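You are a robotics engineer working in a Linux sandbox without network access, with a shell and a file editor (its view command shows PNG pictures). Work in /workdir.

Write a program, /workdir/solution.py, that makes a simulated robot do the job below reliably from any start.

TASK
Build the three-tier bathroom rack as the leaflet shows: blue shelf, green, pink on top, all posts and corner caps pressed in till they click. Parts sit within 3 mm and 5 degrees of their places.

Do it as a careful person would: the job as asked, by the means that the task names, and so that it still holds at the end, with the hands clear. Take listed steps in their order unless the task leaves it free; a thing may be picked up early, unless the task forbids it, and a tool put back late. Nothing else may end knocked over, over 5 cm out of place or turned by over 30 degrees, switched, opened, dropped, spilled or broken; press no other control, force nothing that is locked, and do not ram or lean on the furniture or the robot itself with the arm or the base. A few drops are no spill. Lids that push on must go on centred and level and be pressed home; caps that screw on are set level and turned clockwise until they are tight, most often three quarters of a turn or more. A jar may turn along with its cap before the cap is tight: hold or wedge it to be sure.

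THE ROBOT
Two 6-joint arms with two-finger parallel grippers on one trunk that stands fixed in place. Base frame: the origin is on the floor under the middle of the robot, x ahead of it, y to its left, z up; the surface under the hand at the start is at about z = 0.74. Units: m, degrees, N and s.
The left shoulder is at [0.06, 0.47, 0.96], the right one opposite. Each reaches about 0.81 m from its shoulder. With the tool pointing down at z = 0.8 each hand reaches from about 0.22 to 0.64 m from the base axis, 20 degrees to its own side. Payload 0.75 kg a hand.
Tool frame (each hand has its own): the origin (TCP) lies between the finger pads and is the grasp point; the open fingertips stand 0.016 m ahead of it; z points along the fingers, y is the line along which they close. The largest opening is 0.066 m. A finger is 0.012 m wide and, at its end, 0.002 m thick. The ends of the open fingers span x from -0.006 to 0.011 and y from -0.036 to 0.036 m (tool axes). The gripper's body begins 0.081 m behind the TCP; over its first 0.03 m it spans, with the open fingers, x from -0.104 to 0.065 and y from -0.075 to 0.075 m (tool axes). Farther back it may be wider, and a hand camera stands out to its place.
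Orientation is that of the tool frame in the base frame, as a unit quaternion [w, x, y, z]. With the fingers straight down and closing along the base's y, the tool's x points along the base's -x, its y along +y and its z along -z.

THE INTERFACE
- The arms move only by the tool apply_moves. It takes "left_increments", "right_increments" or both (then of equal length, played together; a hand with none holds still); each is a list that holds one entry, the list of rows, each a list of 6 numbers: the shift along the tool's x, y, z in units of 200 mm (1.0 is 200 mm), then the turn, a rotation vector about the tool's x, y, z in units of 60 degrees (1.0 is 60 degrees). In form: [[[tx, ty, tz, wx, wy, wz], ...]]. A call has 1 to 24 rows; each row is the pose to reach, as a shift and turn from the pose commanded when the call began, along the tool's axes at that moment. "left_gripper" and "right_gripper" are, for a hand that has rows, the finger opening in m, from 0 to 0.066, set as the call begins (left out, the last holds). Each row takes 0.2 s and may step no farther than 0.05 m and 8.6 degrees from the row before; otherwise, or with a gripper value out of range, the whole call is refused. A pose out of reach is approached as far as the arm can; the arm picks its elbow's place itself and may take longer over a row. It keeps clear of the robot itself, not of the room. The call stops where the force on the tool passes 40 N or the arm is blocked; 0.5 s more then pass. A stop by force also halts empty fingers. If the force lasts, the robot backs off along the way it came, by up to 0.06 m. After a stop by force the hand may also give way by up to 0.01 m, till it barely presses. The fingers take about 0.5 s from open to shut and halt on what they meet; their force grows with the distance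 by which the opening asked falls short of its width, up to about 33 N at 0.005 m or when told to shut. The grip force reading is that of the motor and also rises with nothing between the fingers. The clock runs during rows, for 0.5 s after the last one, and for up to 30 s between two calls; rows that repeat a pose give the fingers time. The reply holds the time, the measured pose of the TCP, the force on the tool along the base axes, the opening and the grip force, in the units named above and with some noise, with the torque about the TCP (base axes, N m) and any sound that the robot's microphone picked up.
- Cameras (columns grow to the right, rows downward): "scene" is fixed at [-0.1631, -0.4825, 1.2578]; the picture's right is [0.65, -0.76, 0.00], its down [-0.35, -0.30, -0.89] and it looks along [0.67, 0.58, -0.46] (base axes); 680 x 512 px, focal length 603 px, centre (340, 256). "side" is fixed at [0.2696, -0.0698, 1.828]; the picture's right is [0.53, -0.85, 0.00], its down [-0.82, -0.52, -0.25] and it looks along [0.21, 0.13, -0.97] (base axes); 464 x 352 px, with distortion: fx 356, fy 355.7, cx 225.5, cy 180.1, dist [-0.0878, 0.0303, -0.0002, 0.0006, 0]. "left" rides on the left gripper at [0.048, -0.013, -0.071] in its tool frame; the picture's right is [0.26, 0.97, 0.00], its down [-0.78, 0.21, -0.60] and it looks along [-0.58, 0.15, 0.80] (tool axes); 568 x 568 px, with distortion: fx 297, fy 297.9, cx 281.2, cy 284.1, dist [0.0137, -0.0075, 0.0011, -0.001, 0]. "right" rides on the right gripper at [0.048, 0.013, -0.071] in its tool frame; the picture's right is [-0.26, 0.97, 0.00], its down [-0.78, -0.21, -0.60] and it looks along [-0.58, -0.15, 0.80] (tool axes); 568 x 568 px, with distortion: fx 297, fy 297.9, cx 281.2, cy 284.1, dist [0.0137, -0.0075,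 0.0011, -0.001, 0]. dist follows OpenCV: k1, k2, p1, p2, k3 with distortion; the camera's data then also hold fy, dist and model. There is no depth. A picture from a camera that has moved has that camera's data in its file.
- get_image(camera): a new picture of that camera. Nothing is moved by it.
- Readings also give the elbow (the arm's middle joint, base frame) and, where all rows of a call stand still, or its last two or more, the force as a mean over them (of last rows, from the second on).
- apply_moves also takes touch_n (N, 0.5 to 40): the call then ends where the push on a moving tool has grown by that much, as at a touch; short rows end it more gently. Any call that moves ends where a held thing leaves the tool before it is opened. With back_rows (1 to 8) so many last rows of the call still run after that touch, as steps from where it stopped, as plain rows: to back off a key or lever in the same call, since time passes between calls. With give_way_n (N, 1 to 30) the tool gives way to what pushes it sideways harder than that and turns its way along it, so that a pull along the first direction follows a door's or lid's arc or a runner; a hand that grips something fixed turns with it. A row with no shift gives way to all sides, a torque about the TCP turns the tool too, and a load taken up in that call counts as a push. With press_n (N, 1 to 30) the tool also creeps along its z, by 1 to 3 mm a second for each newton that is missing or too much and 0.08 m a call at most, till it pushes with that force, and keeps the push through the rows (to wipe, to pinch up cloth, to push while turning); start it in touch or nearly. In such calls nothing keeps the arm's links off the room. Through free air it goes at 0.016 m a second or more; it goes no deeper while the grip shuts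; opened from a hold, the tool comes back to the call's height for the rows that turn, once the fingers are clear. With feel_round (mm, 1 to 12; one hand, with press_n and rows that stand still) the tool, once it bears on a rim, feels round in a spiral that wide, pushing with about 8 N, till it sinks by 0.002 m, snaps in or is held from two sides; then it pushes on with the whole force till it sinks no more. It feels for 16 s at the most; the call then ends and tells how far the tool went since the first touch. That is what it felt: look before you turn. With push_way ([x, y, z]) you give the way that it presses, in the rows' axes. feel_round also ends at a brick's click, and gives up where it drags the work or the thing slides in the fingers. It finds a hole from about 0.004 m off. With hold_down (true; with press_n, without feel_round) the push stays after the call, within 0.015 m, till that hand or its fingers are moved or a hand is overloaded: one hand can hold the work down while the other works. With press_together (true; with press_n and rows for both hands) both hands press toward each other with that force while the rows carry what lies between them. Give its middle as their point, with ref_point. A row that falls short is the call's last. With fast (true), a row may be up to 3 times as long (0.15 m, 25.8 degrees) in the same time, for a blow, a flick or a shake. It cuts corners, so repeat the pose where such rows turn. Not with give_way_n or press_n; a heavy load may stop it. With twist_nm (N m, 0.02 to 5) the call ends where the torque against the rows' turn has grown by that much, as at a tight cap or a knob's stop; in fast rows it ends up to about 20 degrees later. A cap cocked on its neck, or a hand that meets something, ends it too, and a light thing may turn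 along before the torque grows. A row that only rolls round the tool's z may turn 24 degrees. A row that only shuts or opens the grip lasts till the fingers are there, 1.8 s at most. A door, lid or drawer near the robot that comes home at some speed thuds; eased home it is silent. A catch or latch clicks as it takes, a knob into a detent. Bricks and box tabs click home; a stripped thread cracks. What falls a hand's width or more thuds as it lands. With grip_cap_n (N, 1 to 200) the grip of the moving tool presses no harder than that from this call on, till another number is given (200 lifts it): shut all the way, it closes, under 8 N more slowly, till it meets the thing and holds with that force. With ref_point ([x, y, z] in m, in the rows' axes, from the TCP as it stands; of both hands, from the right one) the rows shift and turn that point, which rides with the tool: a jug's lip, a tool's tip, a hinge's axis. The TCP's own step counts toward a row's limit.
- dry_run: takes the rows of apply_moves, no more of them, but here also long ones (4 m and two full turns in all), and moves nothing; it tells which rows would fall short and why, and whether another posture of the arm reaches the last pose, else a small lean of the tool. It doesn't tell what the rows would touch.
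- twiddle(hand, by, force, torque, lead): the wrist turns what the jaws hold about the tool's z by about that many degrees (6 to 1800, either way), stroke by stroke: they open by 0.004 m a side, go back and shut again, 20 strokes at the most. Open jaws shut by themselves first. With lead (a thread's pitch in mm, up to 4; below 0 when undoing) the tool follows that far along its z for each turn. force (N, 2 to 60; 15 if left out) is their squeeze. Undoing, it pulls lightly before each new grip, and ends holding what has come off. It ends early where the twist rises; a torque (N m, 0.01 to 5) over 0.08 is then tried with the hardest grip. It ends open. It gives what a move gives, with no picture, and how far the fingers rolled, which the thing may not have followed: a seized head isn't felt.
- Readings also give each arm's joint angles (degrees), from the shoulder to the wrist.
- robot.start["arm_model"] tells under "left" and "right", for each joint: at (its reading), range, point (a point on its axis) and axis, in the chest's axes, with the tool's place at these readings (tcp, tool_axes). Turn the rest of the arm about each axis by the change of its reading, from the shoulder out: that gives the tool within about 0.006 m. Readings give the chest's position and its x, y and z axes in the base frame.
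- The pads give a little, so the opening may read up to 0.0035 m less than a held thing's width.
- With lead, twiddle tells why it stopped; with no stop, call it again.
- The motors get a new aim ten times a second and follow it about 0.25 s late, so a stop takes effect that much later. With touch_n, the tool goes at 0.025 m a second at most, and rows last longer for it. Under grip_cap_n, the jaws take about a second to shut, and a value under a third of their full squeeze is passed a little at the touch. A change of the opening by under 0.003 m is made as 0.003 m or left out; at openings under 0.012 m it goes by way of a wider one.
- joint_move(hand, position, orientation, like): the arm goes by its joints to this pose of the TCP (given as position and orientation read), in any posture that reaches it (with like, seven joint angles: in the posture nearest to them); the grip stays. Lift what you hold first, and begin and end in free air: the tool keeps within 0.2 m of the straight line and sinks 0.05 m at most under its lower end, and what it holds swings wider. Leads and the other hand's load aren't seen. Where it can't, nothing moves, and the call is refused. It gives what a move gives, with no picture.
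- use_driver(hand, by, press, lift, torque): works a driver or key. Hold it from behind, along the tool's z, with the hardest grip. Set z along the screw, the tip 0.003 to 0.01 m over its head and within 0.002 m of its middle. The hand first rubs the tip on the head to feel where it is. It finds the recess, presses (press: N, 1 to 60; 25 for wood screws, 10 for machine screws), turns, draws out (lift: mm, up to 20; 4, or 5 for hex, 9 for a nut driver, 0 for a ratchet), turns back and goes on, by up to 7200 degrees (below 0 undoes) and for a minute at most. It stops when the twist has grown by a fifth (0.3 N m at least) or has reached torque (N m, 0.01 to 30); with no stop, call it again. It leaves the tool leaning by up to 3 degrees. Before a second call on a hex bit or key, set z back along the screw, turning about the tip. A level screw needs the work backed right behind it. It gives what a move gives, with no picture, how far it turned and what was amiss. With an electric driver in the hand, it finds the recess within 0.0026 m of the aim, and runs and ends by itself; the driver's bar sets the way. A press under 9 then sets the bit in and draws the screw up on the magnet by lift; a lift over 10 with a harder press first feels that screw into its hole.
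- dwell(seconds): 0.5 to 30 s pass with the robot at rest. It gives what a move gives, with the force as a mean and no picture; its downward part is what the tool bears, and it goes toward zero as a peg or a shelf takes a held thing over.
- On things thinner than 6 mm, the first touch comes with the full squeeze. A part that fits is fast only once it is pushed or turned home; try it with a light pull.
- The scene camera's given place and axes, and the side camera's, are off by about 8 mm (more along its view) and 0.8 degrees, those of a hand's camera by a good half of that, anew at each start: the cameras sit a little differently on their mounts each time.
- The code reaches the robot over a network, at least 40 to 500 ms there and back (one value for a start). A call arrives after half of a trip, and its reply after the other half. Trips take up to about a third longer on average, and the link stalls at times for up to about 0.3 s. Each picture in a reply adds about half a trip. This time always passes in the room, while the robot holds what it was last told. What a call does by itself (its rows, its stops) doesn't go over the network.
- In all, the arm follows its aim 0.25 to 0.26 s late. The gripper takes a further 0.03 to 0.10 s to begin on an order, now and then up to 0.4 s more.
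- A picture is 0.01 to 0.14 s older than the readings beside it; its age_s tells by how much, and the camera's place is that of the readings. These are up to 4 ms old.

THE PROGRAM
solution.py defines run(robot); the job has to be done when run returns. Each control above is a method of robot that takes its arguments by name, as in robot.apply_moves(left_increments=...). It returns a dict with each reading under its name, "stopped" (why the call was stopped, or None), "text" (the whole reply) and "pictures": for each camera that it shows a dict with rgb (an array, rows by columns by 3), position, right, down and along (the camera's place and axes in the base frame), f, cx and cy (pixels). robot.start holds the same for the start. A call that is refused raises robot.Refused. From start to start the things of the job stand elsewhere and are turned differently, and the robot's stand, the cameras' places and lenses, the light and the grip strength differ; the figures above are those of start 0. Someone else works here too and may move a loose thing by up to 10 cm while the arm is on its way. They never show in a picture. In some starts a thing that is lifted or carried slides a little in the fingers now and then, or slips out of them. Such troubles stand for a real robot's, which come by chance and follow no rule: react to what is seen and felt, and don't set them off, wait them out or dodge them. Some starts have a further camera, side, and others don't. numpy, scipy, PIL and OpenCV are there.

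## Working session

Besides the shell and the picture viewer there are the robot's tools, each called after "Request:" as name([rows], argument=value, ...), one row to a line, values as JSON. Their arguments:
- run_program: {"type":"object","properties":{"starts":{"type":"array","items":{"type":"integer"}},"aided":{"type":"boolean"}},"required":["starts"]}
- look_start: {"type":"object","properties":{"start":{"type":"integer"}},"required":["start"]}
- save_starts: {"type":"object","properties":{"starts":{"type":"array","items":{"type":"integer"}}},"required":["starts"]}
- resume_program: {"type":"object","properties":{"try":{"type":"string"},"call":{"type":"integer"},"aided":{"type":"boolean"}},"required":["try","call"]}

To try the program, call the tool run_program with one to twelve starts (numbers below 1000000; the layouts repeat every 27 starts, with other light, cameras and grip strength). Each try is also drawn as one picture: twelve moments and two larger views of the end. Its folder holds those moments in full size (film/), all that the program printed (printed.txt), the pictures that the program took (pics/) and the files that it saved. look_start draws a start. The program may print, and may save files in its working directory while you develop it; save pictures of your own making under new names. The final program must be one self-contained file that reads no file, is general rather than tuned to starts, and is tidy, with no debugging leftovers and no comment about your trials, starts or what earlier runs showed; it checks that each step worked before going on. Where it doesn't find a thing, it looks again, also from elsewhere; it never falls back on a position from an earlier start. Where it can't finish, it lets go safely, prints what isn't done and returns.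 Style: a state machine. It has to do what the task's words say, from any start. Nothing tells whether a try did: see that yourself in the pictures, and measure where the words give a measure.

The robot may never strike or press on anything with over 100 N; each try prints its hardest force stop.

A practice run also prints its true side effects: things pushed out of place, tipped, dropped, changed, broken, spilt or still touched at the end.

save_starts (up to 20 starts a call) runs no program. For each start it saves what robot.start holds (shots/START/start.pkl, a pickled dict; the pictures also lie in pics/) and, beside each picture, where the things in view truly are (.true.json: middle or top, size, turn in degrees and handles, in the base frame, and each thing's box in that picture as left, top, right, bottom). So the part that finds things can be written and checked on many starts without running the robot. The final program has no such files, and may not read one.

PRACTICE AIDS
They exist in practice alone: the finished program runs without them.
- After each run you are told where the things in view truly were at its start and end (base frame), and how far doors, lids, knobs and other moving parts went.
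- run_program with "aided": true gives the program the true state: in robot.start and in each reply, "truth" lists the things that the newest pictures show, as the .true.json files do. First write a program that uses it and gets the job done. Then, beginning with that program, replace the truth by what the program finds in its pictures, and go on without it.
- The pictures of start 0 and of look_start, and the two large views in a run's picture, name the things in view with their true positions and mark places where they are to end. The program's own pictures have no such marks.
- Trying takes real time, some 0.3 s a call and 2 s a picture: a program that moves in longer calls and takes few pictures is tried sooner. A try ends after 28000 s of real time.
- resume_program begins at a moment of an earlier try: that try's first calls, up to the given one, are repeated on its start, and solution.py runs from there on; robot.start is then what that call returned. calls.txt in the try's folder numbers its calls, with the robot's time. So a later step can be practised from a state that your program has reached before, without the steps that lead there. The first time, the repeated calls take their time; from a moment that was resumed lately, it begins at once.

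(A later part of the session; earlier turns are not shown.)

```bash
cd /workdir; cat src/85_plans.py src/70_scene.py
```

```text
# ---------------------------------------------------------------- planning

EASY, FAIR = 3.2, 4.4       # grips that cost more than this are avoided, and more than that not tried
RACK_REACH = 0.52           # how far from its shoulder the left hand can press a cap into the top shelf


def flat_gap(T, half, cloud):
    """How far a cloud keeps off a rectangle, seen from above."""
    P = carry(inverse(T), cloud[:, :3])[:, :2]
    return (np.linalg.norm(np.maximum(np.abs(P) - half, 0), axis=1) - cloud[:, 3]).min(initial=1)


def pin_gap(place, pin):
    return flat_gap(place, SHELF_HALF, pin_cloud(pin.kind, pin.pose))


def rack_cloud(site, tiers=len(COLOURS)):
    """The rack with so many shelves, and the pins in them."""
    shelves = [shifted(site, tier * TIER * Z) for tier in range(tiers)]
    return np.vstack([shelf_cloud(T) for T in shelves] + [
        pin_cloud(kind, T @ pose(None, hole)) for kind, T in zip(TIER_PINS, shelves) for hole in HOLES])


def reach(arm, points):
    """How far out from the shoulder these points lie."""
    return np.linalg.norm((points - arm.chain.shoulder)[..., :2], axis=-1)


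class Planner:
    """Chooses where to build, which part to take next, and how to get at awkward caps."""

    def __init__(self, hands):
        self.hands, self.scene = hands, hands.scene
        self.left, self.right = hands.left, hands.right
        self.random = hands.random
        self.site = None

    # The place for the rack

    def in_the_way(self, place):
        return [pin for pin in self.scene.pins if pin_gap(place, pin) < 0.02]

    def places(self, colour, farthest, others):
        """Places on the table to which a shelf can be moved, the roomiest and nearest first.

        No corner is farther from the left shoulder than given; loose pins may have to be cleared away.
        """
        scene, here, options = self.scene, self.scene.shelves[colour], []
        clouds = (np.vstack(scene.fixtures()), 0.02), (np.vstack(others), 0.008)
        for x, y, yaw in product(np.arange(scene.front + 0.085, 0.66, 0.015), np.arange(-0.1, scene.wall - 0.08, 0.015),
                                 np.arange(18) * np.pi / 18):
            place = flat_pose(x, y, here[2, 3], yaw)
            corners = carry(place, HOLES)
            radii = reach(self.left, corners)
            spare = np.array([farthest - radii.max(), radii.min() - 0.2, corners[:, 0].min() - scene.front - 0.022])
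            if spare.min() < 0:
                continue
            rooms = np.array([flat_gap(place, SHELF_HALF, cloud) - least for cloud, least in clouds])
            if rooms.min() > 0:
                crowd = sum(np.exp(min(0.025 - pin_gap(place, pin), 0) / 0.03) for pin in scene.pins)
                options.append((np.exp(-spare / 0.02).sum() + 2 * np.exp(-rooms / 0.02).sum() + 1.5 * crowd
                                + 2 * norm(place[:3, 3] - here[:3, 3]), place))
        for cost, place in sorted(options, key=lambda option: option[0])[:120:2]:
            blocking = self.in_the_way(place)
            beside = scene.obstacles(colour, *blocking)
            if self.hands.shelf_grip(here, place, beside, scene.fixtures() + others) is not None and all(
                    self.best_way(pin, self.any_ways(pin))[0] < FAIR for pin in blocking):
                LOG_('   place', colour, round(cost, 2), place[:2, 3], heading(place[:3, 0]) / DEG, len(blocking))
                yield place

    def can_build(self, site, shelves):
        """Whether the left hand reaches every corner there, and can bring the other shelves from these poses."""
        hands, fixtures = self.hands, self.scene.fixtures()
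        for (tier, kind), hole in product(enumerate(TIER_PINS), HOLES):
            if hands.pose_over(shifted(site, tier * TIER * Z), hole, READY_GRIPS[kind][0].grasp, fixtures) is None:
                return False
        for tier, colour in enumerate(COLOURS):
            if tier and colour in shelves:
                later = [shelf_cloud(T) for other, T in shelves.items() if COLOURS.index(other) > tier]
                here, place = fixtures + later + [rack_cloud(site, tier)], shifted(site, tier * TIER * Z)
                if hands.shelf_grip(shelves[colour], place, here, fixtures) is None:
                    return False
        return True

    def find_site(self, shelves):
        others = [shelf_cloud(T) for T in shelves.values()]
        return next((site for site in self.places('blue', RACK_REACH, others) if self.can_build(site, shelves)), None)

    def choose_site(self):
        """Settle where the rack is to stand. Gives the shelf to move next and its place, or None."""
        here, shelves = self.scene.shelves['blue'], {colour: self.scene.shelves[colour] for colour in COLOURS[1:]}
        self.site = here
        if self.can_build(here, shelves):
            return None
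        self.site = self.find_site(shelves)
        if self.site is not None:
            return 'blue', self.site
        for colour in shelves:
            staying = {other: T for other, T in shelves.items() if other != colour}
            self.site = self.find_site(staying)
            if self.site is not None:
                site = shelf_cloud(self.site) + [0, 0, 0, 0.01]
                for place in self.places(colour, 0.7, [site] + [shelf_cloud(T) for T in (here, *staying.values())]):
                    if self.can_build(self.site, {**staying, colour: place}):
                        return colour, place
        self.site = here
        raise Trouble('there is no place to build the rack')

    # Getting hold of pins

    def direct_ways(self, pin):
        """The arms and grips from which a pin can be passed on and fitted, with a cost for each."""
        if pin.kind is CAP:
            return [(self.right, PEG_GRIPS, 0), (self.left, HEAD_GRIPS, 0.5)]
        if pin.upright:
            return [(self.right, STAND_GRIPS, 0), (self.left, READY_GRIPS[POST], -0.5), (self.left, STAND_GRIPS, 1.5)]
        return [(self.right, LYING_POST_GRIPS, 0), (self.left, LYING_POST_GRIPS, 0.5)]

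    def any_ways(self, pin):
        if pin.kind is POST:
            return self.direct_ways(pin)
        return [(arm, ROUGH_GRIPS, 0) for arm in (self.right, self.left)]

    def best_way(self, pin, ways, obstacles=None):
        """Cost, pin, arm and grips of the best of these ways."""
        obstacles = self.scene.obstacles(pin) if obstacles is None else obstacles
        return min(((best_grip(arm, obstacles, pin.pose, grips)[0] + extra, pin, arm, grips)
                    for arm, grips, extra in ways), key=lambda way: way[0])

    def cost_at_the_end(self, pin, ways):
        """What taking a cap will cost once the whole rack stands."""
        return self.best_way(pin, ways, self.scene.fixtures() + [rack_cloud(self.site)])[0]

    def next_pin(self, kind, ways):
        """The pin of this kind that is easiest to take, with the arm and grips; or None."""
        options = [self.best_way(pin, ways(pin)) for pin in self.scene.loose(kind)]
        cost, *way = min(options, key=lambda way: way[0], default=(np.inf,))
        return way if cost < np.inf else None

    def pin_to_move(self, blocking=()):
        """A pin that is in the rack's way or will be hard to get at, and can be moved now; or None."""
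        for pin in [*blocking, *self.scene.loose(CAP)]:
            if pin in blocking or self.cost_at_the_end(pin, self.direct_ways(pin)) > EASY:
                cost, *way = self.best_way(pin, self.any_ways(pin))
                if cost < FAIR:
                    return way
        return None

    def resting_place(self, arm, *reserved):
        """A free place for the held pin, from which it can best be taken again."""
        scene, load = self.scene, arm.load
        around = scene.obstacles() + [shelf_cloud(T) for T in (self.site, *reserved)]
        cloud, space, options = np.vstack(around), Space(arm, scene.obstacles(), arm.opening + 0.012), []
        rest = pose(aimed(0, 60 * DEG * (load.what is POST))) @ load.grasp if load.rest is None else load.rest
        for _ in range(6000):
            x, y, yaw = self.random.uniform((scene.front + 0.045, scene.border + 0.08, -np.pi), (0.68, scene.wall, np.pi))
            pin = Pin(load.what, pose(about_z(yaw) @ rest[:3, :3], (x, y, 0)))
            pin.pose[2, 3] = TABLE - np.vstack(pin.pieces)[:, 2].min()
            tool = pin.pose @ inverse(load.grasp)
            way = [arm.solve(T) for T in (tool, shifted(tool, 0.03 * Z), backed(tool, 0.045))]
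            if any(q is None for q in way):
                continue
            room = flat_gap(pose(None, pin.middle), 0, cloud) - (pin.kind.top + PEG) / 2
            if room > 0.015 and min(space.clearance(q, 0.02) for q in way) > 0:
                far = min(reach(self.right, pin.middle), reach(self.left, pin.middle) + 0.06)
                options.append((strain(arm, way[0]) + 2 * np.exp(-room / 0.025) + np.exp((far - 0.62) / 0.04), pin))
        options = [(cost + min(self.cost_at_the_end(pin, self.direct_ways(pin)), 6), pin)
                   for cost, pin in sorted(options, key=lambda option: option[0])[:16]]
        if not options:
            raise Trouble(f'there is no place to put the {load.what.name} down')
        LOG_('   rest', [(round(c, 1), p.pose[:2, 3]) for c, p in sorted(options, key=lambda option: option[0])[:2]])
        return min(options, key=lambda option: option[0])[1].pose

    # Caps that lie too far out

    def stroke(self, cap, arms):
        """The arm, and the tool's first and last pose, for wiping a cap nearer with a held post; or None."""
        def farness(point):
            return min(reach(self.right, point), reach(self.left, point) + 0.03 + 0.1 * (self.scene.tiers - 1))

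        obstacles, options = self.scene.obstacles(cap), []
        cloud = np.vstack(obstacles)
        for arm in arms:
            load = arm.load or Load(POST, READY_GRIPS[POST][0].grasp)
            space, tip = Space(arm, obstacles, 2 * POST.radius, load), carry(load.grasp, -PEG * Z)
            for _ in range(2500):
                swerve, tilt, roll = self.random.uniform((-45, 55, -160), (45, 70, 160)) * DEG
                azimuth, length = arm.azimuth(cap.middle) + swerve, self.random.uniform(0.04, 0.11)
                way = level(azimuth + self.random.choice((-1, 1)) * np.pi / 2)
                goal, axes = cap.middle + length * way, aimed(azimuth, tilt, roll)
                first = pose(axes, cap.middle + 0.016 * level(azimuth) - 0.034 * way - axes @ tip)
                last = shifted(first, (length + 0.017) * way)
                path = [arm.solve(shifted(T, lift * Z)) for T in (first, last) for lift in (0, 0.04)]
                if farness(goal) > farness(cap.middle) - 0.025 or any(q is None for q in path):
                    continue
                rooms = [flat_gap(pose(None, point), 0, cloud) for point in beads(cap.middle, goal, 0.02)[1:]]
                if min(rooms) > 0.018 and np.ptp(path, axis=0).max() < 50 * DEG and min(
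                        space.clearance(q, 0.02) for q in path + [(path[0] + path[2]) / 2]) > 3 * MM:
                    cost = 20 * max(farness(goal), 0.62) + 2 * np.exp(-rooms[-1] / 0.03) + strain(arm, path[0])
                    options.append((cost + (arm.load is None) + (70 * DEG - tilt) * 2, arm, first, last))
        return min(options, key=lambda option: option[0])[1:] if options else None

    def cap_to_rake(self):
        """A cap that no hand will be able to take, and the arm that can wipe it nearer now; or None."""
        for cap in self.scene.loose(CAP):
            if self.cost_at_the_end(cap, self.direct_ways(cap)[:1] + self.any_ways(cap)) > FAIR and self.best_way(
                    cap, self.any_ways(cap))[0] > FAIR:
                stroke = self.stroke(cap, (self.left, self.right))
                if stroke is not None:
                    return cap, stroke[0]
        return None


# --------------------------------------------------------------- the scene

LEAFLET_RISE = np.array([0.12, 0, 0.28])        # from the leaflet's foot to its top, on the safe side


@dataclass(eq=False)
class Pin:
    """A post or cap. If it lies, its x points down."""
    kind: PinKind
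    pose: np.ndarray

    @property
    def upright(self):
        return abs(self.pose[2, 2]) > 0.7

    @property
    def middle(self):
        return carry(self.pose, (self.kind.top - PEG) / 2 * Z)

    @property
    def pieces(self):
        return [carry(self.pose, piece) for piece in self.kind.pieces]


class Scene:
    """Where things were last seen, and how far the rack has got.

    Till the room is charted, it is taken to be as tight as the robot allows.
    """

    def __init__(self, shoulder):
        self.charted = False
        self.stale = True       # whether things may stand elsewhere than noted
        self.front, self.wall = ROBOT_FRONT, shoulder[1] + 0.14
        self.leaflet = beads((0.61, -0.35, TABLE), (0.61, 0.45, TABLE), 0.01)
        self.border = -0.3      # other people's things may stand to the right of this
        self.shelves = {}       # those that are loose; the blue one carries the rack
        self.pins = []          # those that are loose
        self.stand = None
        self.tiers = 1
        self.seated = set()     # tier and corner of each pin in the rack
        self.clicked = set()

    def tier_pose(self, tier):
        return shifted(self.shelves['blue'], tier * TIER * Z)

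    def seat(self, tier, corner):
        return self.tier_pose(tier) @ pose(None, HOLES[corner])

    def note_tier(self, T):
        """Place the rack by a sight of one of its shelves, keeping the corners' numbers."""
        yaw = heading(self.shelves['blue'][:3, 0])
        yaw += wrapped(heading(T[:3, 0]) - yaw, np.pi)
        self.shelves['blue'] = flat_pose(T[0, 3], T[1, 3], TABLE + SHELF_HEIGHT['blue'], yaw)

    def rack_pins(self):
        standing = sorted(self.seated) if 'blue' in self.shelves else []
        return [Pin(TIER_PINS[tier], self.seat(tier, corner)) for tier, corner in standing]

    def loose(self, kind):
        return [pin for pin in self.pins if pin.kind is kind]

    def room(self):
        """Clouds of the wall, the leaflet and whatever may stand where no one has looked."""
        clouds = [balls((0.4, self.wall + 100, 0.9), 100),
                  balls(self.leaflet[::3, None] + beads(np.zeros(3), LEAFLET_RISE, 0.025), 5 * MM),
                  balls(lattice((0.28, self.border, TABLE), (0.8, self.border, TABLE + 0.13), 0.035), 0.01),
                  balls(lattice((0.28, -0.85, TABLE + 0.15), (0.8, self.border - 0.02, TABLE + 0.15), 0.04), 0.01)]
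        if self.stale:
            clouds.append(balls((0.5, 0, TABLE + 0.1 - 100), 100))
        return clouds

    def fixtures(self):
        return self.room() + ([] if self.stand is None else [stand_cloud(self.stand)])

    def obstacles(self, *without):
        """Clouds of everything but some loose pins or shelves."""
        clouds = [shelf_cloud(T) for colour, T in self.shelves.items() if colour not in without]
        clouds += [shelf_cloud(self.tier_pose(tier)) for tier in range(1, self.tiers)]
        clouds += [pin_cloud(pin.kind, pin.pose) for pin in self.pins + self.rack_pins() if pin not in without]
        return self.fixtures() + clouds
```

```bash
cd /workdir; cat src/75_hands.py
```

```text
# ------------------------------------------------------- what the hands do

SEARCH_PATTERN = np.array([0 * X, 0 * X, X, -X, Y, -Y]) * 1.5 * MM
TIP = np.array([PAD, 0, FINGERTIP])
EMPTY = 0.8 * MM        # shut fingers read less than this


def sight_pin(shots, kind, expected, prior, reaches=(12, 8, 5, 3, 2, 2)):
    return fit(shots, pin_marks(kind), expected, prior, reaches)


def past_load(shot):
    """The picture without what the hand's load hides."""
    load = shot.arm.load
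    if load is None:
        return shot
    if load.what in COLOURS:
        return shot.without([], cv2.dilate(shot.coloured(load.what).astype(np.uint8), np.ones((25, 25), np.uint8)))
    return shot.without(Pin(load.what, shot.tool @ load.grasp).pieces)


class Hands:
    """The two arms' skills. Each checks its own result and raises Trouble if it is amiss."""

    def __init__(self, robot):
        self.left, self.right = Arm(robot, 'left'), Arm(robot, 'right')
        self.scene = Scene(self.left.chain.shoulder)
        self.random = np.random.default_rng(0)

    @property
    def holder(self):
        return next((arm for arm in (self.left, self.right) if arm.load is not None), None)

    def other(self, arm):
        return self.right if arm is self.left else self.left

    def other_cloud(self, arm):
        other = self.other(arm)
        held = [] if other.load is None else [other.load.cloud(other.pose @ other.load.grasp)]
        return np.vstack([arm_cloud(other, other.q)] + held)

    # Travel

    def travel(self, arm, q, opening=None):
        """Go to a posture round all that is known. False if there is no way."""
        widest = max(arm.opening, opening or 0)
        alone, beside = (Space(arm, clouds, widest, arm.load).clearance(q) for clouds in ([], [self.other_cloud(arm)]))
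        if beside < min(alone, 0.018):
            return False
        route = Space(arm, self.scene.obstacles() + [self.other_cloud(arm)], widest, arm.load).route(q)
        if route is not None:
            arm.swing(*route, opening=opening)
        return route is not None

    def park(self, arm):
        rest = arm.chain.shoulder + (0.27, -0.06 * np.sign(arm.chain.shoulder[1]), 0.15)
        axes = aimed(arm.azimuth(rest), 0, np.clip(arm.q[5], -90 * DEG, 90 * DEG))
        if not self.travel(arm, arm.solve(pose(axes, rest))):
            raise Trouble(f'the {arm.side} arm finds no way to its rest')

    def go(self, arm, T, opening=None):
        """Go to a tool pose, sending the other arm away if it is in the way."""
        q = None if T is None else arm.solve(T)
        if q is None:
            raise Trouble(f"a place is out of the {arm.side} arm's reach")
        if not self.travel(arm, q, opening):
            self.park(self.other(arm))
            if not self.travel(arm, q, opening):
                raise Trouble(f'the {arm.side} arm finds no way')

    @staticmethod
    def draw_back(arm, way):
        """Shift the tool by as much of this way as the arm can."""
        for share in (1, 0.7, 0.4):
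            if arm.line_to(shifted(arm.pose, share * way), 0.01) is not None:
                return arm.slide(shifted(arm.pose, share * way), 0.008)

    def get_clear(self, arm):
        """Feel whether the load is still there, and take the hand out of close quarters."""
        load = arm.load
        if load is not None and arm.grip(0) < EMPTY:
            arm.load = None
            if load.what in COLOURS:
                T = arm.pose @ load.grasp
                self.scene.shelves[load.what] = flat_pose(*T[:2, 3], load.rest[2, 3], heading(T[:3, 0]))
        space = Space(arm, self.scene.obstacles() + [self.other_cloud(arm)], None, arm.load)
        if space.clearance(arm.q) < 0.012:
            if arm.load is None:
                self.let_go(arm)
            else:
                self.draw_back(arm, 0.03 * Z)

    # Gripping

    def close_on(self, arm, tool, grip, what):
        """Come in along the fingers, shut them, and feel whether the part is between them."""
        arm.slide(backed(tool, 4 * MM))
        arm.settle(backed(tool, 2 * MM), TIP, (0.8 * MM, 1.2 * MM, 1.8 * MM), twist=1.5 * DEG)
        if norm(gap(tool, arm.pose)[:3]) > 6 * MM:
            raise Trouble(f'something is in the way of the {arm.side} hand')
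        arm.slide(tool, touching=True)
        width = arm.grip(0)
        LOG_('  shut on', what, round(width / MM, 1), 'of', grip.width / MM, gap(tool, arm.pose)[:3] / MM)
        if not max(grip.width - 5 * MM, EMPTY) < width < grip.width + 3 * MM:
            arm.grip(grip.opening)
            self.draw_back(arm, -STANDOFF * tool[:3, 2])
            raise Trouble(f'the {arm.side} hand shut to {width / MM:.1f} mm on a {what}')

    def let_go(self, arm, play=12 * MM):
        """Open a little and draw back along the fingers."""
        arm.load = None
        arm.grip(arm.opening + play)
        self.draw_back(arm, -0.045 * arm.pose[:3, 2])

    def gauge_pin(self, arm, shot):
        """Measure how the pin sits in the fingers."""
        kind, grasp = arm.load.what, arm.load.grasp
        prior = belief((2 * MM, 0.5 * MM, 2 * MM), (0.6 * DEG, 4 * DEG, 0.6 * DEG), shot.tool[:3, :3])
        found = sight_pin([shot], kind, shot.tool @ grasp, prior, (10, 7, 5, 3, 2, 2))
        DEBUG('gauge', shot, kind, found, shot.tool @ grasp)
        if found.share < 0.4:
            raise Trouble(f'the {kind.name} is not seen in the {arm.side} hand')
        arm.load.grasp = inverse(shot.tool) @ found.pose

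    def look_closely(self, arm, pin):
        """Place a loose pin exactly, from the hand that hovers over it."""
        shot, guesses = arm.look(), [pin.pose]
        if pin.kind is CAP:
            guesses.append(lying(CAP, pin.middle, heading(-pin.pose[:3, 2])))
        spread = ((8, 8, 2), (1.5, 1.5, 0.1)) if pin.upright else ((2, 8, 8), (15, 1.5, 0.1))
        found = max((sight_pin([shot], pin.kind, T, spread_in(T, *spread)) for T in guesses), key=lambda f: f.hits)
        DEBUG('pick', shot, pin.kind, found, pin.pose)
        if found.share < 0.45:
            raise Trouble(f'a {pin.kind.name} is not where it was')
        pin.pose = found.pose

    def pick_pin(self, arm, pin, grips):
        """Take a loose post or cap, after a close look at it."""
        for attempt in range(5):
            _, grip = best_grip(arm, self.scene.obstacles(pin), pin.pose, grips)
            if grip is None:
                raise Trouble(f'the {arm.side} hand has no grip on a {pin.kind.name}')
            hover = backed(pin.pose @ inverse(grip.grasp), STANDOFF)
            way = gap(hover, arm.pose)
            if attempt and norm(way[:3]) < 0.01 and norm(way[3:]) < 10 * DEG:
                break
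            self.go(arm, hover, grip.opening)
            self.look_closely(arm, pin)
        else:
            raise Trouble(f'the {pin.kind.name} keeps shifting')
        if abs(arm.opening - grip.opening) > 3 * MM:
            arm.grip(grip.opening)
        self.close_on(arm, pin.pose @ inverse(grip.grasp), grip, pin.kind.name)
        self.scene.pins.remove(pin)
        rough = grip.slew is not None
        T = pin.pose @ pose(turn(X * grip.slew)) if rough else pin.pose
        arm.load = Load(pin.kind, inverse(arm.pose) @ T, None if pin.upright else T, rough)
        self.draw_back(arm, 0.03 * Z)
        if not rough:
            arm.load.centre()
        if pin.kind is POST:
            self.gauge_pin(arm, arm.look())

    def set_pin_down(self, arm, place):
        pin, tool = Pin(arm.load.what, place), place @ inverse(arm.load.grasp)
        self.go(arm, shifted(tool, 0.03 * Z))
        arm.slide(shifted(tool, 4 * MM * Z), 0.008)
        arm.settle(shifted(tool, 3 * MM * Z), TIP, (3 * MM, 3 * MM, MM), np.eye(3), 3 * DEG)
        arm.slide(tool, touching=True)
        self.scene.pins.append(pin)
        self.let_go(arm)
        return pin

    def wipe(self, cap, arm, first, last):
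        """Push a cap along the table with the held post."""
        tip = carry(arm.load.grasp, -PEG * Z)
        self.go(arm, shifted(first, 0.04 * Z))
        arm.slide(shifted(first, 3 * MM * Z), 0.008)
        arm.settle(first, tip, (3 * MM, 3 * MM, MM), np.eye(3), 3 * DEG)
        arm.slide(last, 0.004, touching=True)
        cap.pose = shifted(cap.pose, gap(last, first)[:3])
        self.draw_back(arm, 0.04 * Z)
        self.gauge_pin(arm, arm.look())

    # From hand to hand

    def plan_handover(self, giver, grips):
        """A posture of the giver from which the other hand can take the pin, and that grip."""
        taker, side = self.other(giver), np.sign(giver.chain.shoulder[1])
        random, options = self.random, []
        for _ in range(2500):
            place = random.uniform((0.32, -0.2, 0.93), (0.52, 0.2, 1.15))
            azimuth, tilt, roll = random.uniform((10, 20, -180), (110, 100, 180)) * DEG
            tool, grip = pose(aimed(side * azimuth, tilt, roll), place), grips[random.integers(len(grips))]
            q_take = taker.solve(tool)
            q_give = None if q_take is None else giver.solve(tool @ grip.grasp @ inverse(giver.load.grasp))
            if q_give is not None:
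                sight = unit(tool[:3, :3] @ (0.07 * Z - taker.mount[:3, 3]))
                cost = strain(taker, q_take) + strain(giver, q_give) + 2 * sight[2] + 3 * place[2]
                options.append((cost, q_give, tool, grip))
        obstacles, best = self.scene.obstacles(), (np.inf, None, None)
        for cost, q_give, tool, grip in sorted(options, key=lambda option: option[0]):
            if cost >= best[0]:
                break
            way = [taker.solve(backed(tool, back)) for back in (0, STANDOFF)]
            away = giver.solve(backed(giver.pose_at(q_give), 0.045))
            if way[1] is None or away is None or np.abs([way[1] - way[0], away - q_give]).max() > 30 * DEG:
                continue
            room = min([Space(taker, obstacles, grip.opening).clearance(q) for q in way]
                       + [Space(giver, obstacles, None, giver.load).clearance(q) for q in (q_give, away)])
            between = Space(taker, [arm_cloud(giver, q_give)], grip.opening).clearance(way[0])
            if room > 0.022 and between > 0:
                best = min(best, (cost + 2 * np.exp(-between / (3 * MM)), q_give, grip), key=lambda b: b[0])
        return best[1:]

    def hand_over(self, giver):
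        """The other hand takes the pin by its free end."""
        taker, load = self.other(giver), giver.load
        if load.what is POST and load.held_at > POST.body / 2:
            load.grasp = load.grasp @ POST_ENDS_SWAPPED
        q, grip = self.plan_handover(giver, top_grips(load.what, peg=load.what is CAP and load.held_at > 0))
        if grip is None:
            load.rough = True
            raise Trouble('no way to pass the part from hand to hand')
        LOG_('  handover', q / DEG, giver.pose_at(q)[:3, 3], taker.solve(giver.pose_at(q) @ load.grasp @ inverse(grip.grasp)) / DEG)
        self.go(giver, giver.pose_at(q))
        pin = giver.pose @ load.grasp
        self.go(taker, backed(pin @ inverse(grip.grasp), STANDOFF), grip.opening)
        giver.grip(0)
        pin, shot = giver.pose @ load.grasp, taker.look()
        found = sight_pin([shot], load.what, pin, spread_in(pin, 3, (2, 2, 0.1)))
        DEBUG('take', shot, load.what, found, pin)
        if found.share < 0.35:
            raise Trouble(f'the {taker.side} hand does not see the {load.what.name} that it is to take')
        self.close_on(taker, found.pose @ inverse(grip.grasp), grip, load.what.name)
        taker.load = Load(load.what, inverse(taker.pose) @ found.pose)
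        taker.load.centre()
        self.let_go(giver)

    # Building

    def sight_tier(self, shot, tier):
        """The pose of the rack's top shelf."""
        expected = self.scene.tier_pose(tier)
        view = past_load(shot).without([piece for pin in self.scene.rack_pins() for piece in pin.pieces
                                        if pin.pose[2, 3] > expected[2, 3] - 0.01])
        found = refine_shelf(view, COLOURS[tier], expected, spread_in(expected, (10, 10, 3), (1, 1, 3)))
        DEBUG('tier', view, COLOURS[tier], found, expected)
        if not good_shelf(found):
            raise Trouble('the rack is not where it was')
        self.scene.note_tier(found.pose)
        return found.pose

    def pose_over(self, shelf, hole, grasp, obstacles):
        """The tool pose that brings a held pin to a shelf's hole, with the camera over the shelf; or None."""
        arm, options = self.left, []
        space = Space(arm, obstacles, 0.032)
        for spin in np.arange(24) * np.pi / 12:
            tool = shelf @ pose(turn(Z * spin), hole) @ inverse(grasp)
            way = [arm.solve(shifted(tool, lift * Z)) for lift in (-0.005, 0.045)]
            if way[0] is not None and way[1] is not None:
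                facing = unit(shelf[:3, :3] @ -hole) @ tool[:3, 0]
                options.append((strain(arm, way[0]) + strain(arm, way[1]) - min(facing, 0.6), tool, way))
        return next((tool for _, tool, way in sorted(options, key=lambda option: option[0])
                     if space.clearance(way[1]) > 0.012), None)

    def hover_over(self, tier, corner, grasp, opening=None):
        tool = self.pose_over(self.scene.tier_pose(tier), HOLES[corner], grasp, self.scene.obstacles())
        if tool is None:
            raise Trouble('a corner of the rack is out of reach')
        self.go(self.left, shifted(tool, 0.04 * Z), opening)
        return tool

    def seat_pin(self, tier, corner):
        """Put the left hand's pin into a corner, press it and let go."""
        arm, scene = self.left, self.scene
        self.hover_over(tier, corner, arm.load.grasp)
        clicks = arm.clicks
        for offset in SEARCH_PATTERN:
            shot = arm.look()
            self.gauge_pin(arm, shot)
            shelf, grasp = self.sight_tier(shot, tier), arm.load.grasp
            seat = pose(frame_along(shelf[:3, 2], (shot.tool @ grasp)[:3, 0]), carry(shelf, HOLES[corner]) + offset)
            tool, tip = seat @ inverse(grasp), carry(grasp, -PEG * Z)
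            if self.feel_in(tool, tip, PEG):
                break
            arm.slide(shifted(tool, 0.04 * Z))
        else:
            raise Trouble(f'the {arm.load.what.name} does not find its hole')
        arm.load = None
        scene.seated.add((tier, corner))
        if arm.clicks > clicks or arm.press(tip, 20, 5 * MM):
            scene.clicked.add((tier, corner))
        self.let_go(arm)

    def feel_in(self, tool, point, depth, twist=1.0 * DEG):
        """Lower the left hand's load over the last bit of a plug fit. False if it sits on the rim."""
        arm = self.left
        above = shifted(tool, (depth + 4 * MM) * Z)
        arm.slide(above)
        arm.settle(above, point, axes=np.eye(3), twist=twist)
        LOG_('  above', (carry(arm.pose, point) - carry(tool, point)) / MM, gap(arm.pose, tool)[3:] / DEG, arm.force)
        for lift, leeway in ((depth - 6 * MM, 3.8 * MM), (0, 6 * MM)):
            arm.slide(shifted(tool, lift * Z), 0.004, touching=True)
            LOG_('  feel_in', lift, (carry(arm.pose, point) - carry(tool, point)) / MM, arm.force)
            if (carry(arm.pose, point) - carry(tool, point))[2] > lift + leeway:
                return False
        return True

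    def press_home(self, tier, corner):
        """Press on a seated pin with the shut fingers, till it clicks or is felt to be home."""
        arm, scene, top = self.left, self.scene, TIER_PINS[tier].top * Z
        tool = self.hover_over(tier, corner, grasp_at(DOWN, top, 0), 0.0)
        shelf = self.sight_tier(arm.look(), tier)
        tool = shifted(tool, carry(shelf, HOLES[corner] + top) - carry(tool, TIP))
        arm.slide(shifted(tool, 8 * MM * Z))
        arm.settle(shifted(tool, 8 * MM * Z), TIP)
        arm.slide(tool, 0.004, touching=True)
        clicked = arm.press(TIP, 29, 8 * MM)
        proud = gap(arm.pose, tool)[2]
        LOG_('  pressed home', clicked, proud / MM)
        arm.slide(shifted(tool, 0.03 * Z))
        if not clicked and abs(proud) > 2 * MM:
            raise Trouble(f'a {TIER_PINS[tier].name} does not go home')
        scene.clicked.add((tier, corner))

    # Shelves

    def gauge_shelf(self, arm, shot):
        """Measure how the shelf sits in the fingers."""
        colour, expected = arm.load.what, shot.tool @ arm.load.grasp
        found = refine_shelf(shot, colour, expected, belief(4 * MM, 3 * DEG))
        DEBUG('held', shot, colour, found, expected)
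        if not good_shelf(found, 25):
            raise Trouble(f'the {colour} shelf is not seen in the hand')
        arm.load.grasp = inverse(shot.tool) @ found.pose

    def shelf_goal(self, grasp, place, space, lifts=(-0.005, 0.05)):
        """Cost and tool pose for holding a shelf at a place, either way round, and this far above it."""
        arm, options = self.left, []
        for half_turn in (0, np.pi):
            tool = place @ pose(turn(Z * half_turn)) @ inverse(grasp)
            way = [arm.solve(shifted(tool, lift * Z)) for lift in lifts]
            if all(q is not None and space.clearance(q, 0.02) > 0 for q in way):
                options.append((max(strain(arm, q) for q in way), tool))
        return min(options, key=lambda option: option[0], default=(None, None))

    def shelf_grip(self, shelf, place, here, there):
        """A grip by which a shelf can be taken among the obstacles here and set down among those there."""
        space = Space(self.left, there, 0.024)
        return best_grip(self.left, here, shelf, WALL_GRIPS, lambda grip: self.shelf_goal(grip.grasp, place, space)[0])[1]

    def holding_at(self, place):
        """The tool pose that brings the held shelf to a place."""
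        space = Space(self.left, self.scene.fixtures())
        _, tool = self.shelf_goal(self.left.load.grasp, place, space, (0, 0.03))
        if tool is None:
            raise Trouble("the shelf's place is out of reach")
        return tool

    def pick_shelf(self, colour, place):
        """Take a shelf by a wall, so that it can be set down at this place."""
        arm, scene = self.left, self.scene
        for attempt in range(5):
            shelf, others = scene.shelves[colour], scene.obstacles(colour)
            grip = self.shelf_grip(shelf, place, others, others)
            if grip is None:
                raise Trouble(f'no grip on the {colour} shelf')
            hover = backed(shelf @ inverse(grip.grasp), STANDOFF)
            way = gap(hover, arm.pose)
            if attempt and norm(way[:3]) < 0.01 and norm(way[3:]) < 5 * DEG:
                break
            self.go(arm, hover, grip.opening)
            shot = arm.look()
            found = refine_shelf(shot, colour, shelf, spread_in(shelf, (10, 10, 3), (1, 1, 3)))
            DEBUG('shelf', shot, colour, found, shelf)
            if not good_shelf(found):
                raise Trouble(f'the {colour} shelf is not where it was')
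            scene.shelves[colour] = found.pose
        else:
            raise Trouble(f'the {colour} shelf keeps shifting')
        self.close_on(arm, shelf @ inverse(grip.grasp), grip, 'shelf')
        arm.load = Load(colour, inverse(arm.pose) @ shelf, scene.shelves.pop(colour))
        self.draw_back(arm, 0.03 * Z)
        self.gauge_shelf(arm, arm.look())

    def set_shelf_down(self, place):
        arm, colour = self.left, self.left.load.what
        self.go(arm, shifted(self.holding_at(place), 0.03 * Z))
        self.gauge_shelf(arm, arm.look())
        tool = self.holding_at(place)
        arm.slide(shifted(tool, -3 * MM * Z), 0.008, touching=True)
        self.scene.shelves[colour] = tool @ arm.load.grasp
        self.let_go(arm, 18 * MM)

    def peep_past_shelf(self, shot):
        """A tool pose near the held shelf's place from which the camera sees much of the rack."""
        arm, scene, view = self.left, self.scene, past_load(shot)
        tool, edges = self.holding_at(scene.tier_pose(scene.tiers)), carry(scene.tier_pose(scene.tiers - 1), SHELF_EDGES[0])
        space, options = Space(arm, scene.obstacles(), None, arm.load), []
        for way in lattice((-0.15, -0.15, 0.045), (0.15, 0.15, 0.075), 0.031):
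            q = arm.solve(shifted(tool, way))
            if q is not None and space.clearance(q) > 0.015:
                seen = view.lookup(view.free, view.project(carry(inverse(shifted(tool, way) @ arm.mount), edges)))
                options.append((8 * norm(way) + strain(arm, q) - 10 * min(seen.mean(), 0.4), shifted(tool, way)))
        return min(options, key=lambda option: option[0], default=(0, None))[1]

    def seat_shelf(self):
        """Lower the held shelf on to the four posts and let go."""
        arm, scene = self.left, self.scene
        tier = scene.tiers
        for offset in SEARCH_PATTERN:
            self.go(arm, self.peep_past_shelf(arm.look()))
            self.sight_tier(arm.look(), tier - 1)
            place = shifted(scene.tier_pose(tier), offset)
            self.go(arm, shifted(self.holding_at(place), 0.03 * Z))
            self.gauge_shelf(arm, arm.look())
            if self.feel_in(self.holding_at(place), arm.load.grasp[:3, 3], PEG, 0.35 * DEG):
                self.gauge_shelf(arm, arm.look())
                heights = carry(arm.pose @ arm.load.grasp, HOLES)[:, 2] - place[2, 3]
                LOG_('  corner heights', heights / MM)
                if heights.max() < 7 * MM:
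                    scene.tiers += 1
                    return self.let_go(arm, 18 * MM)
            self.draw_back(arm, 0.03 * Z)
            self.gauge_shelf(arm, arm.look())
        raise Trouble('the shelf does not find the posts')
```

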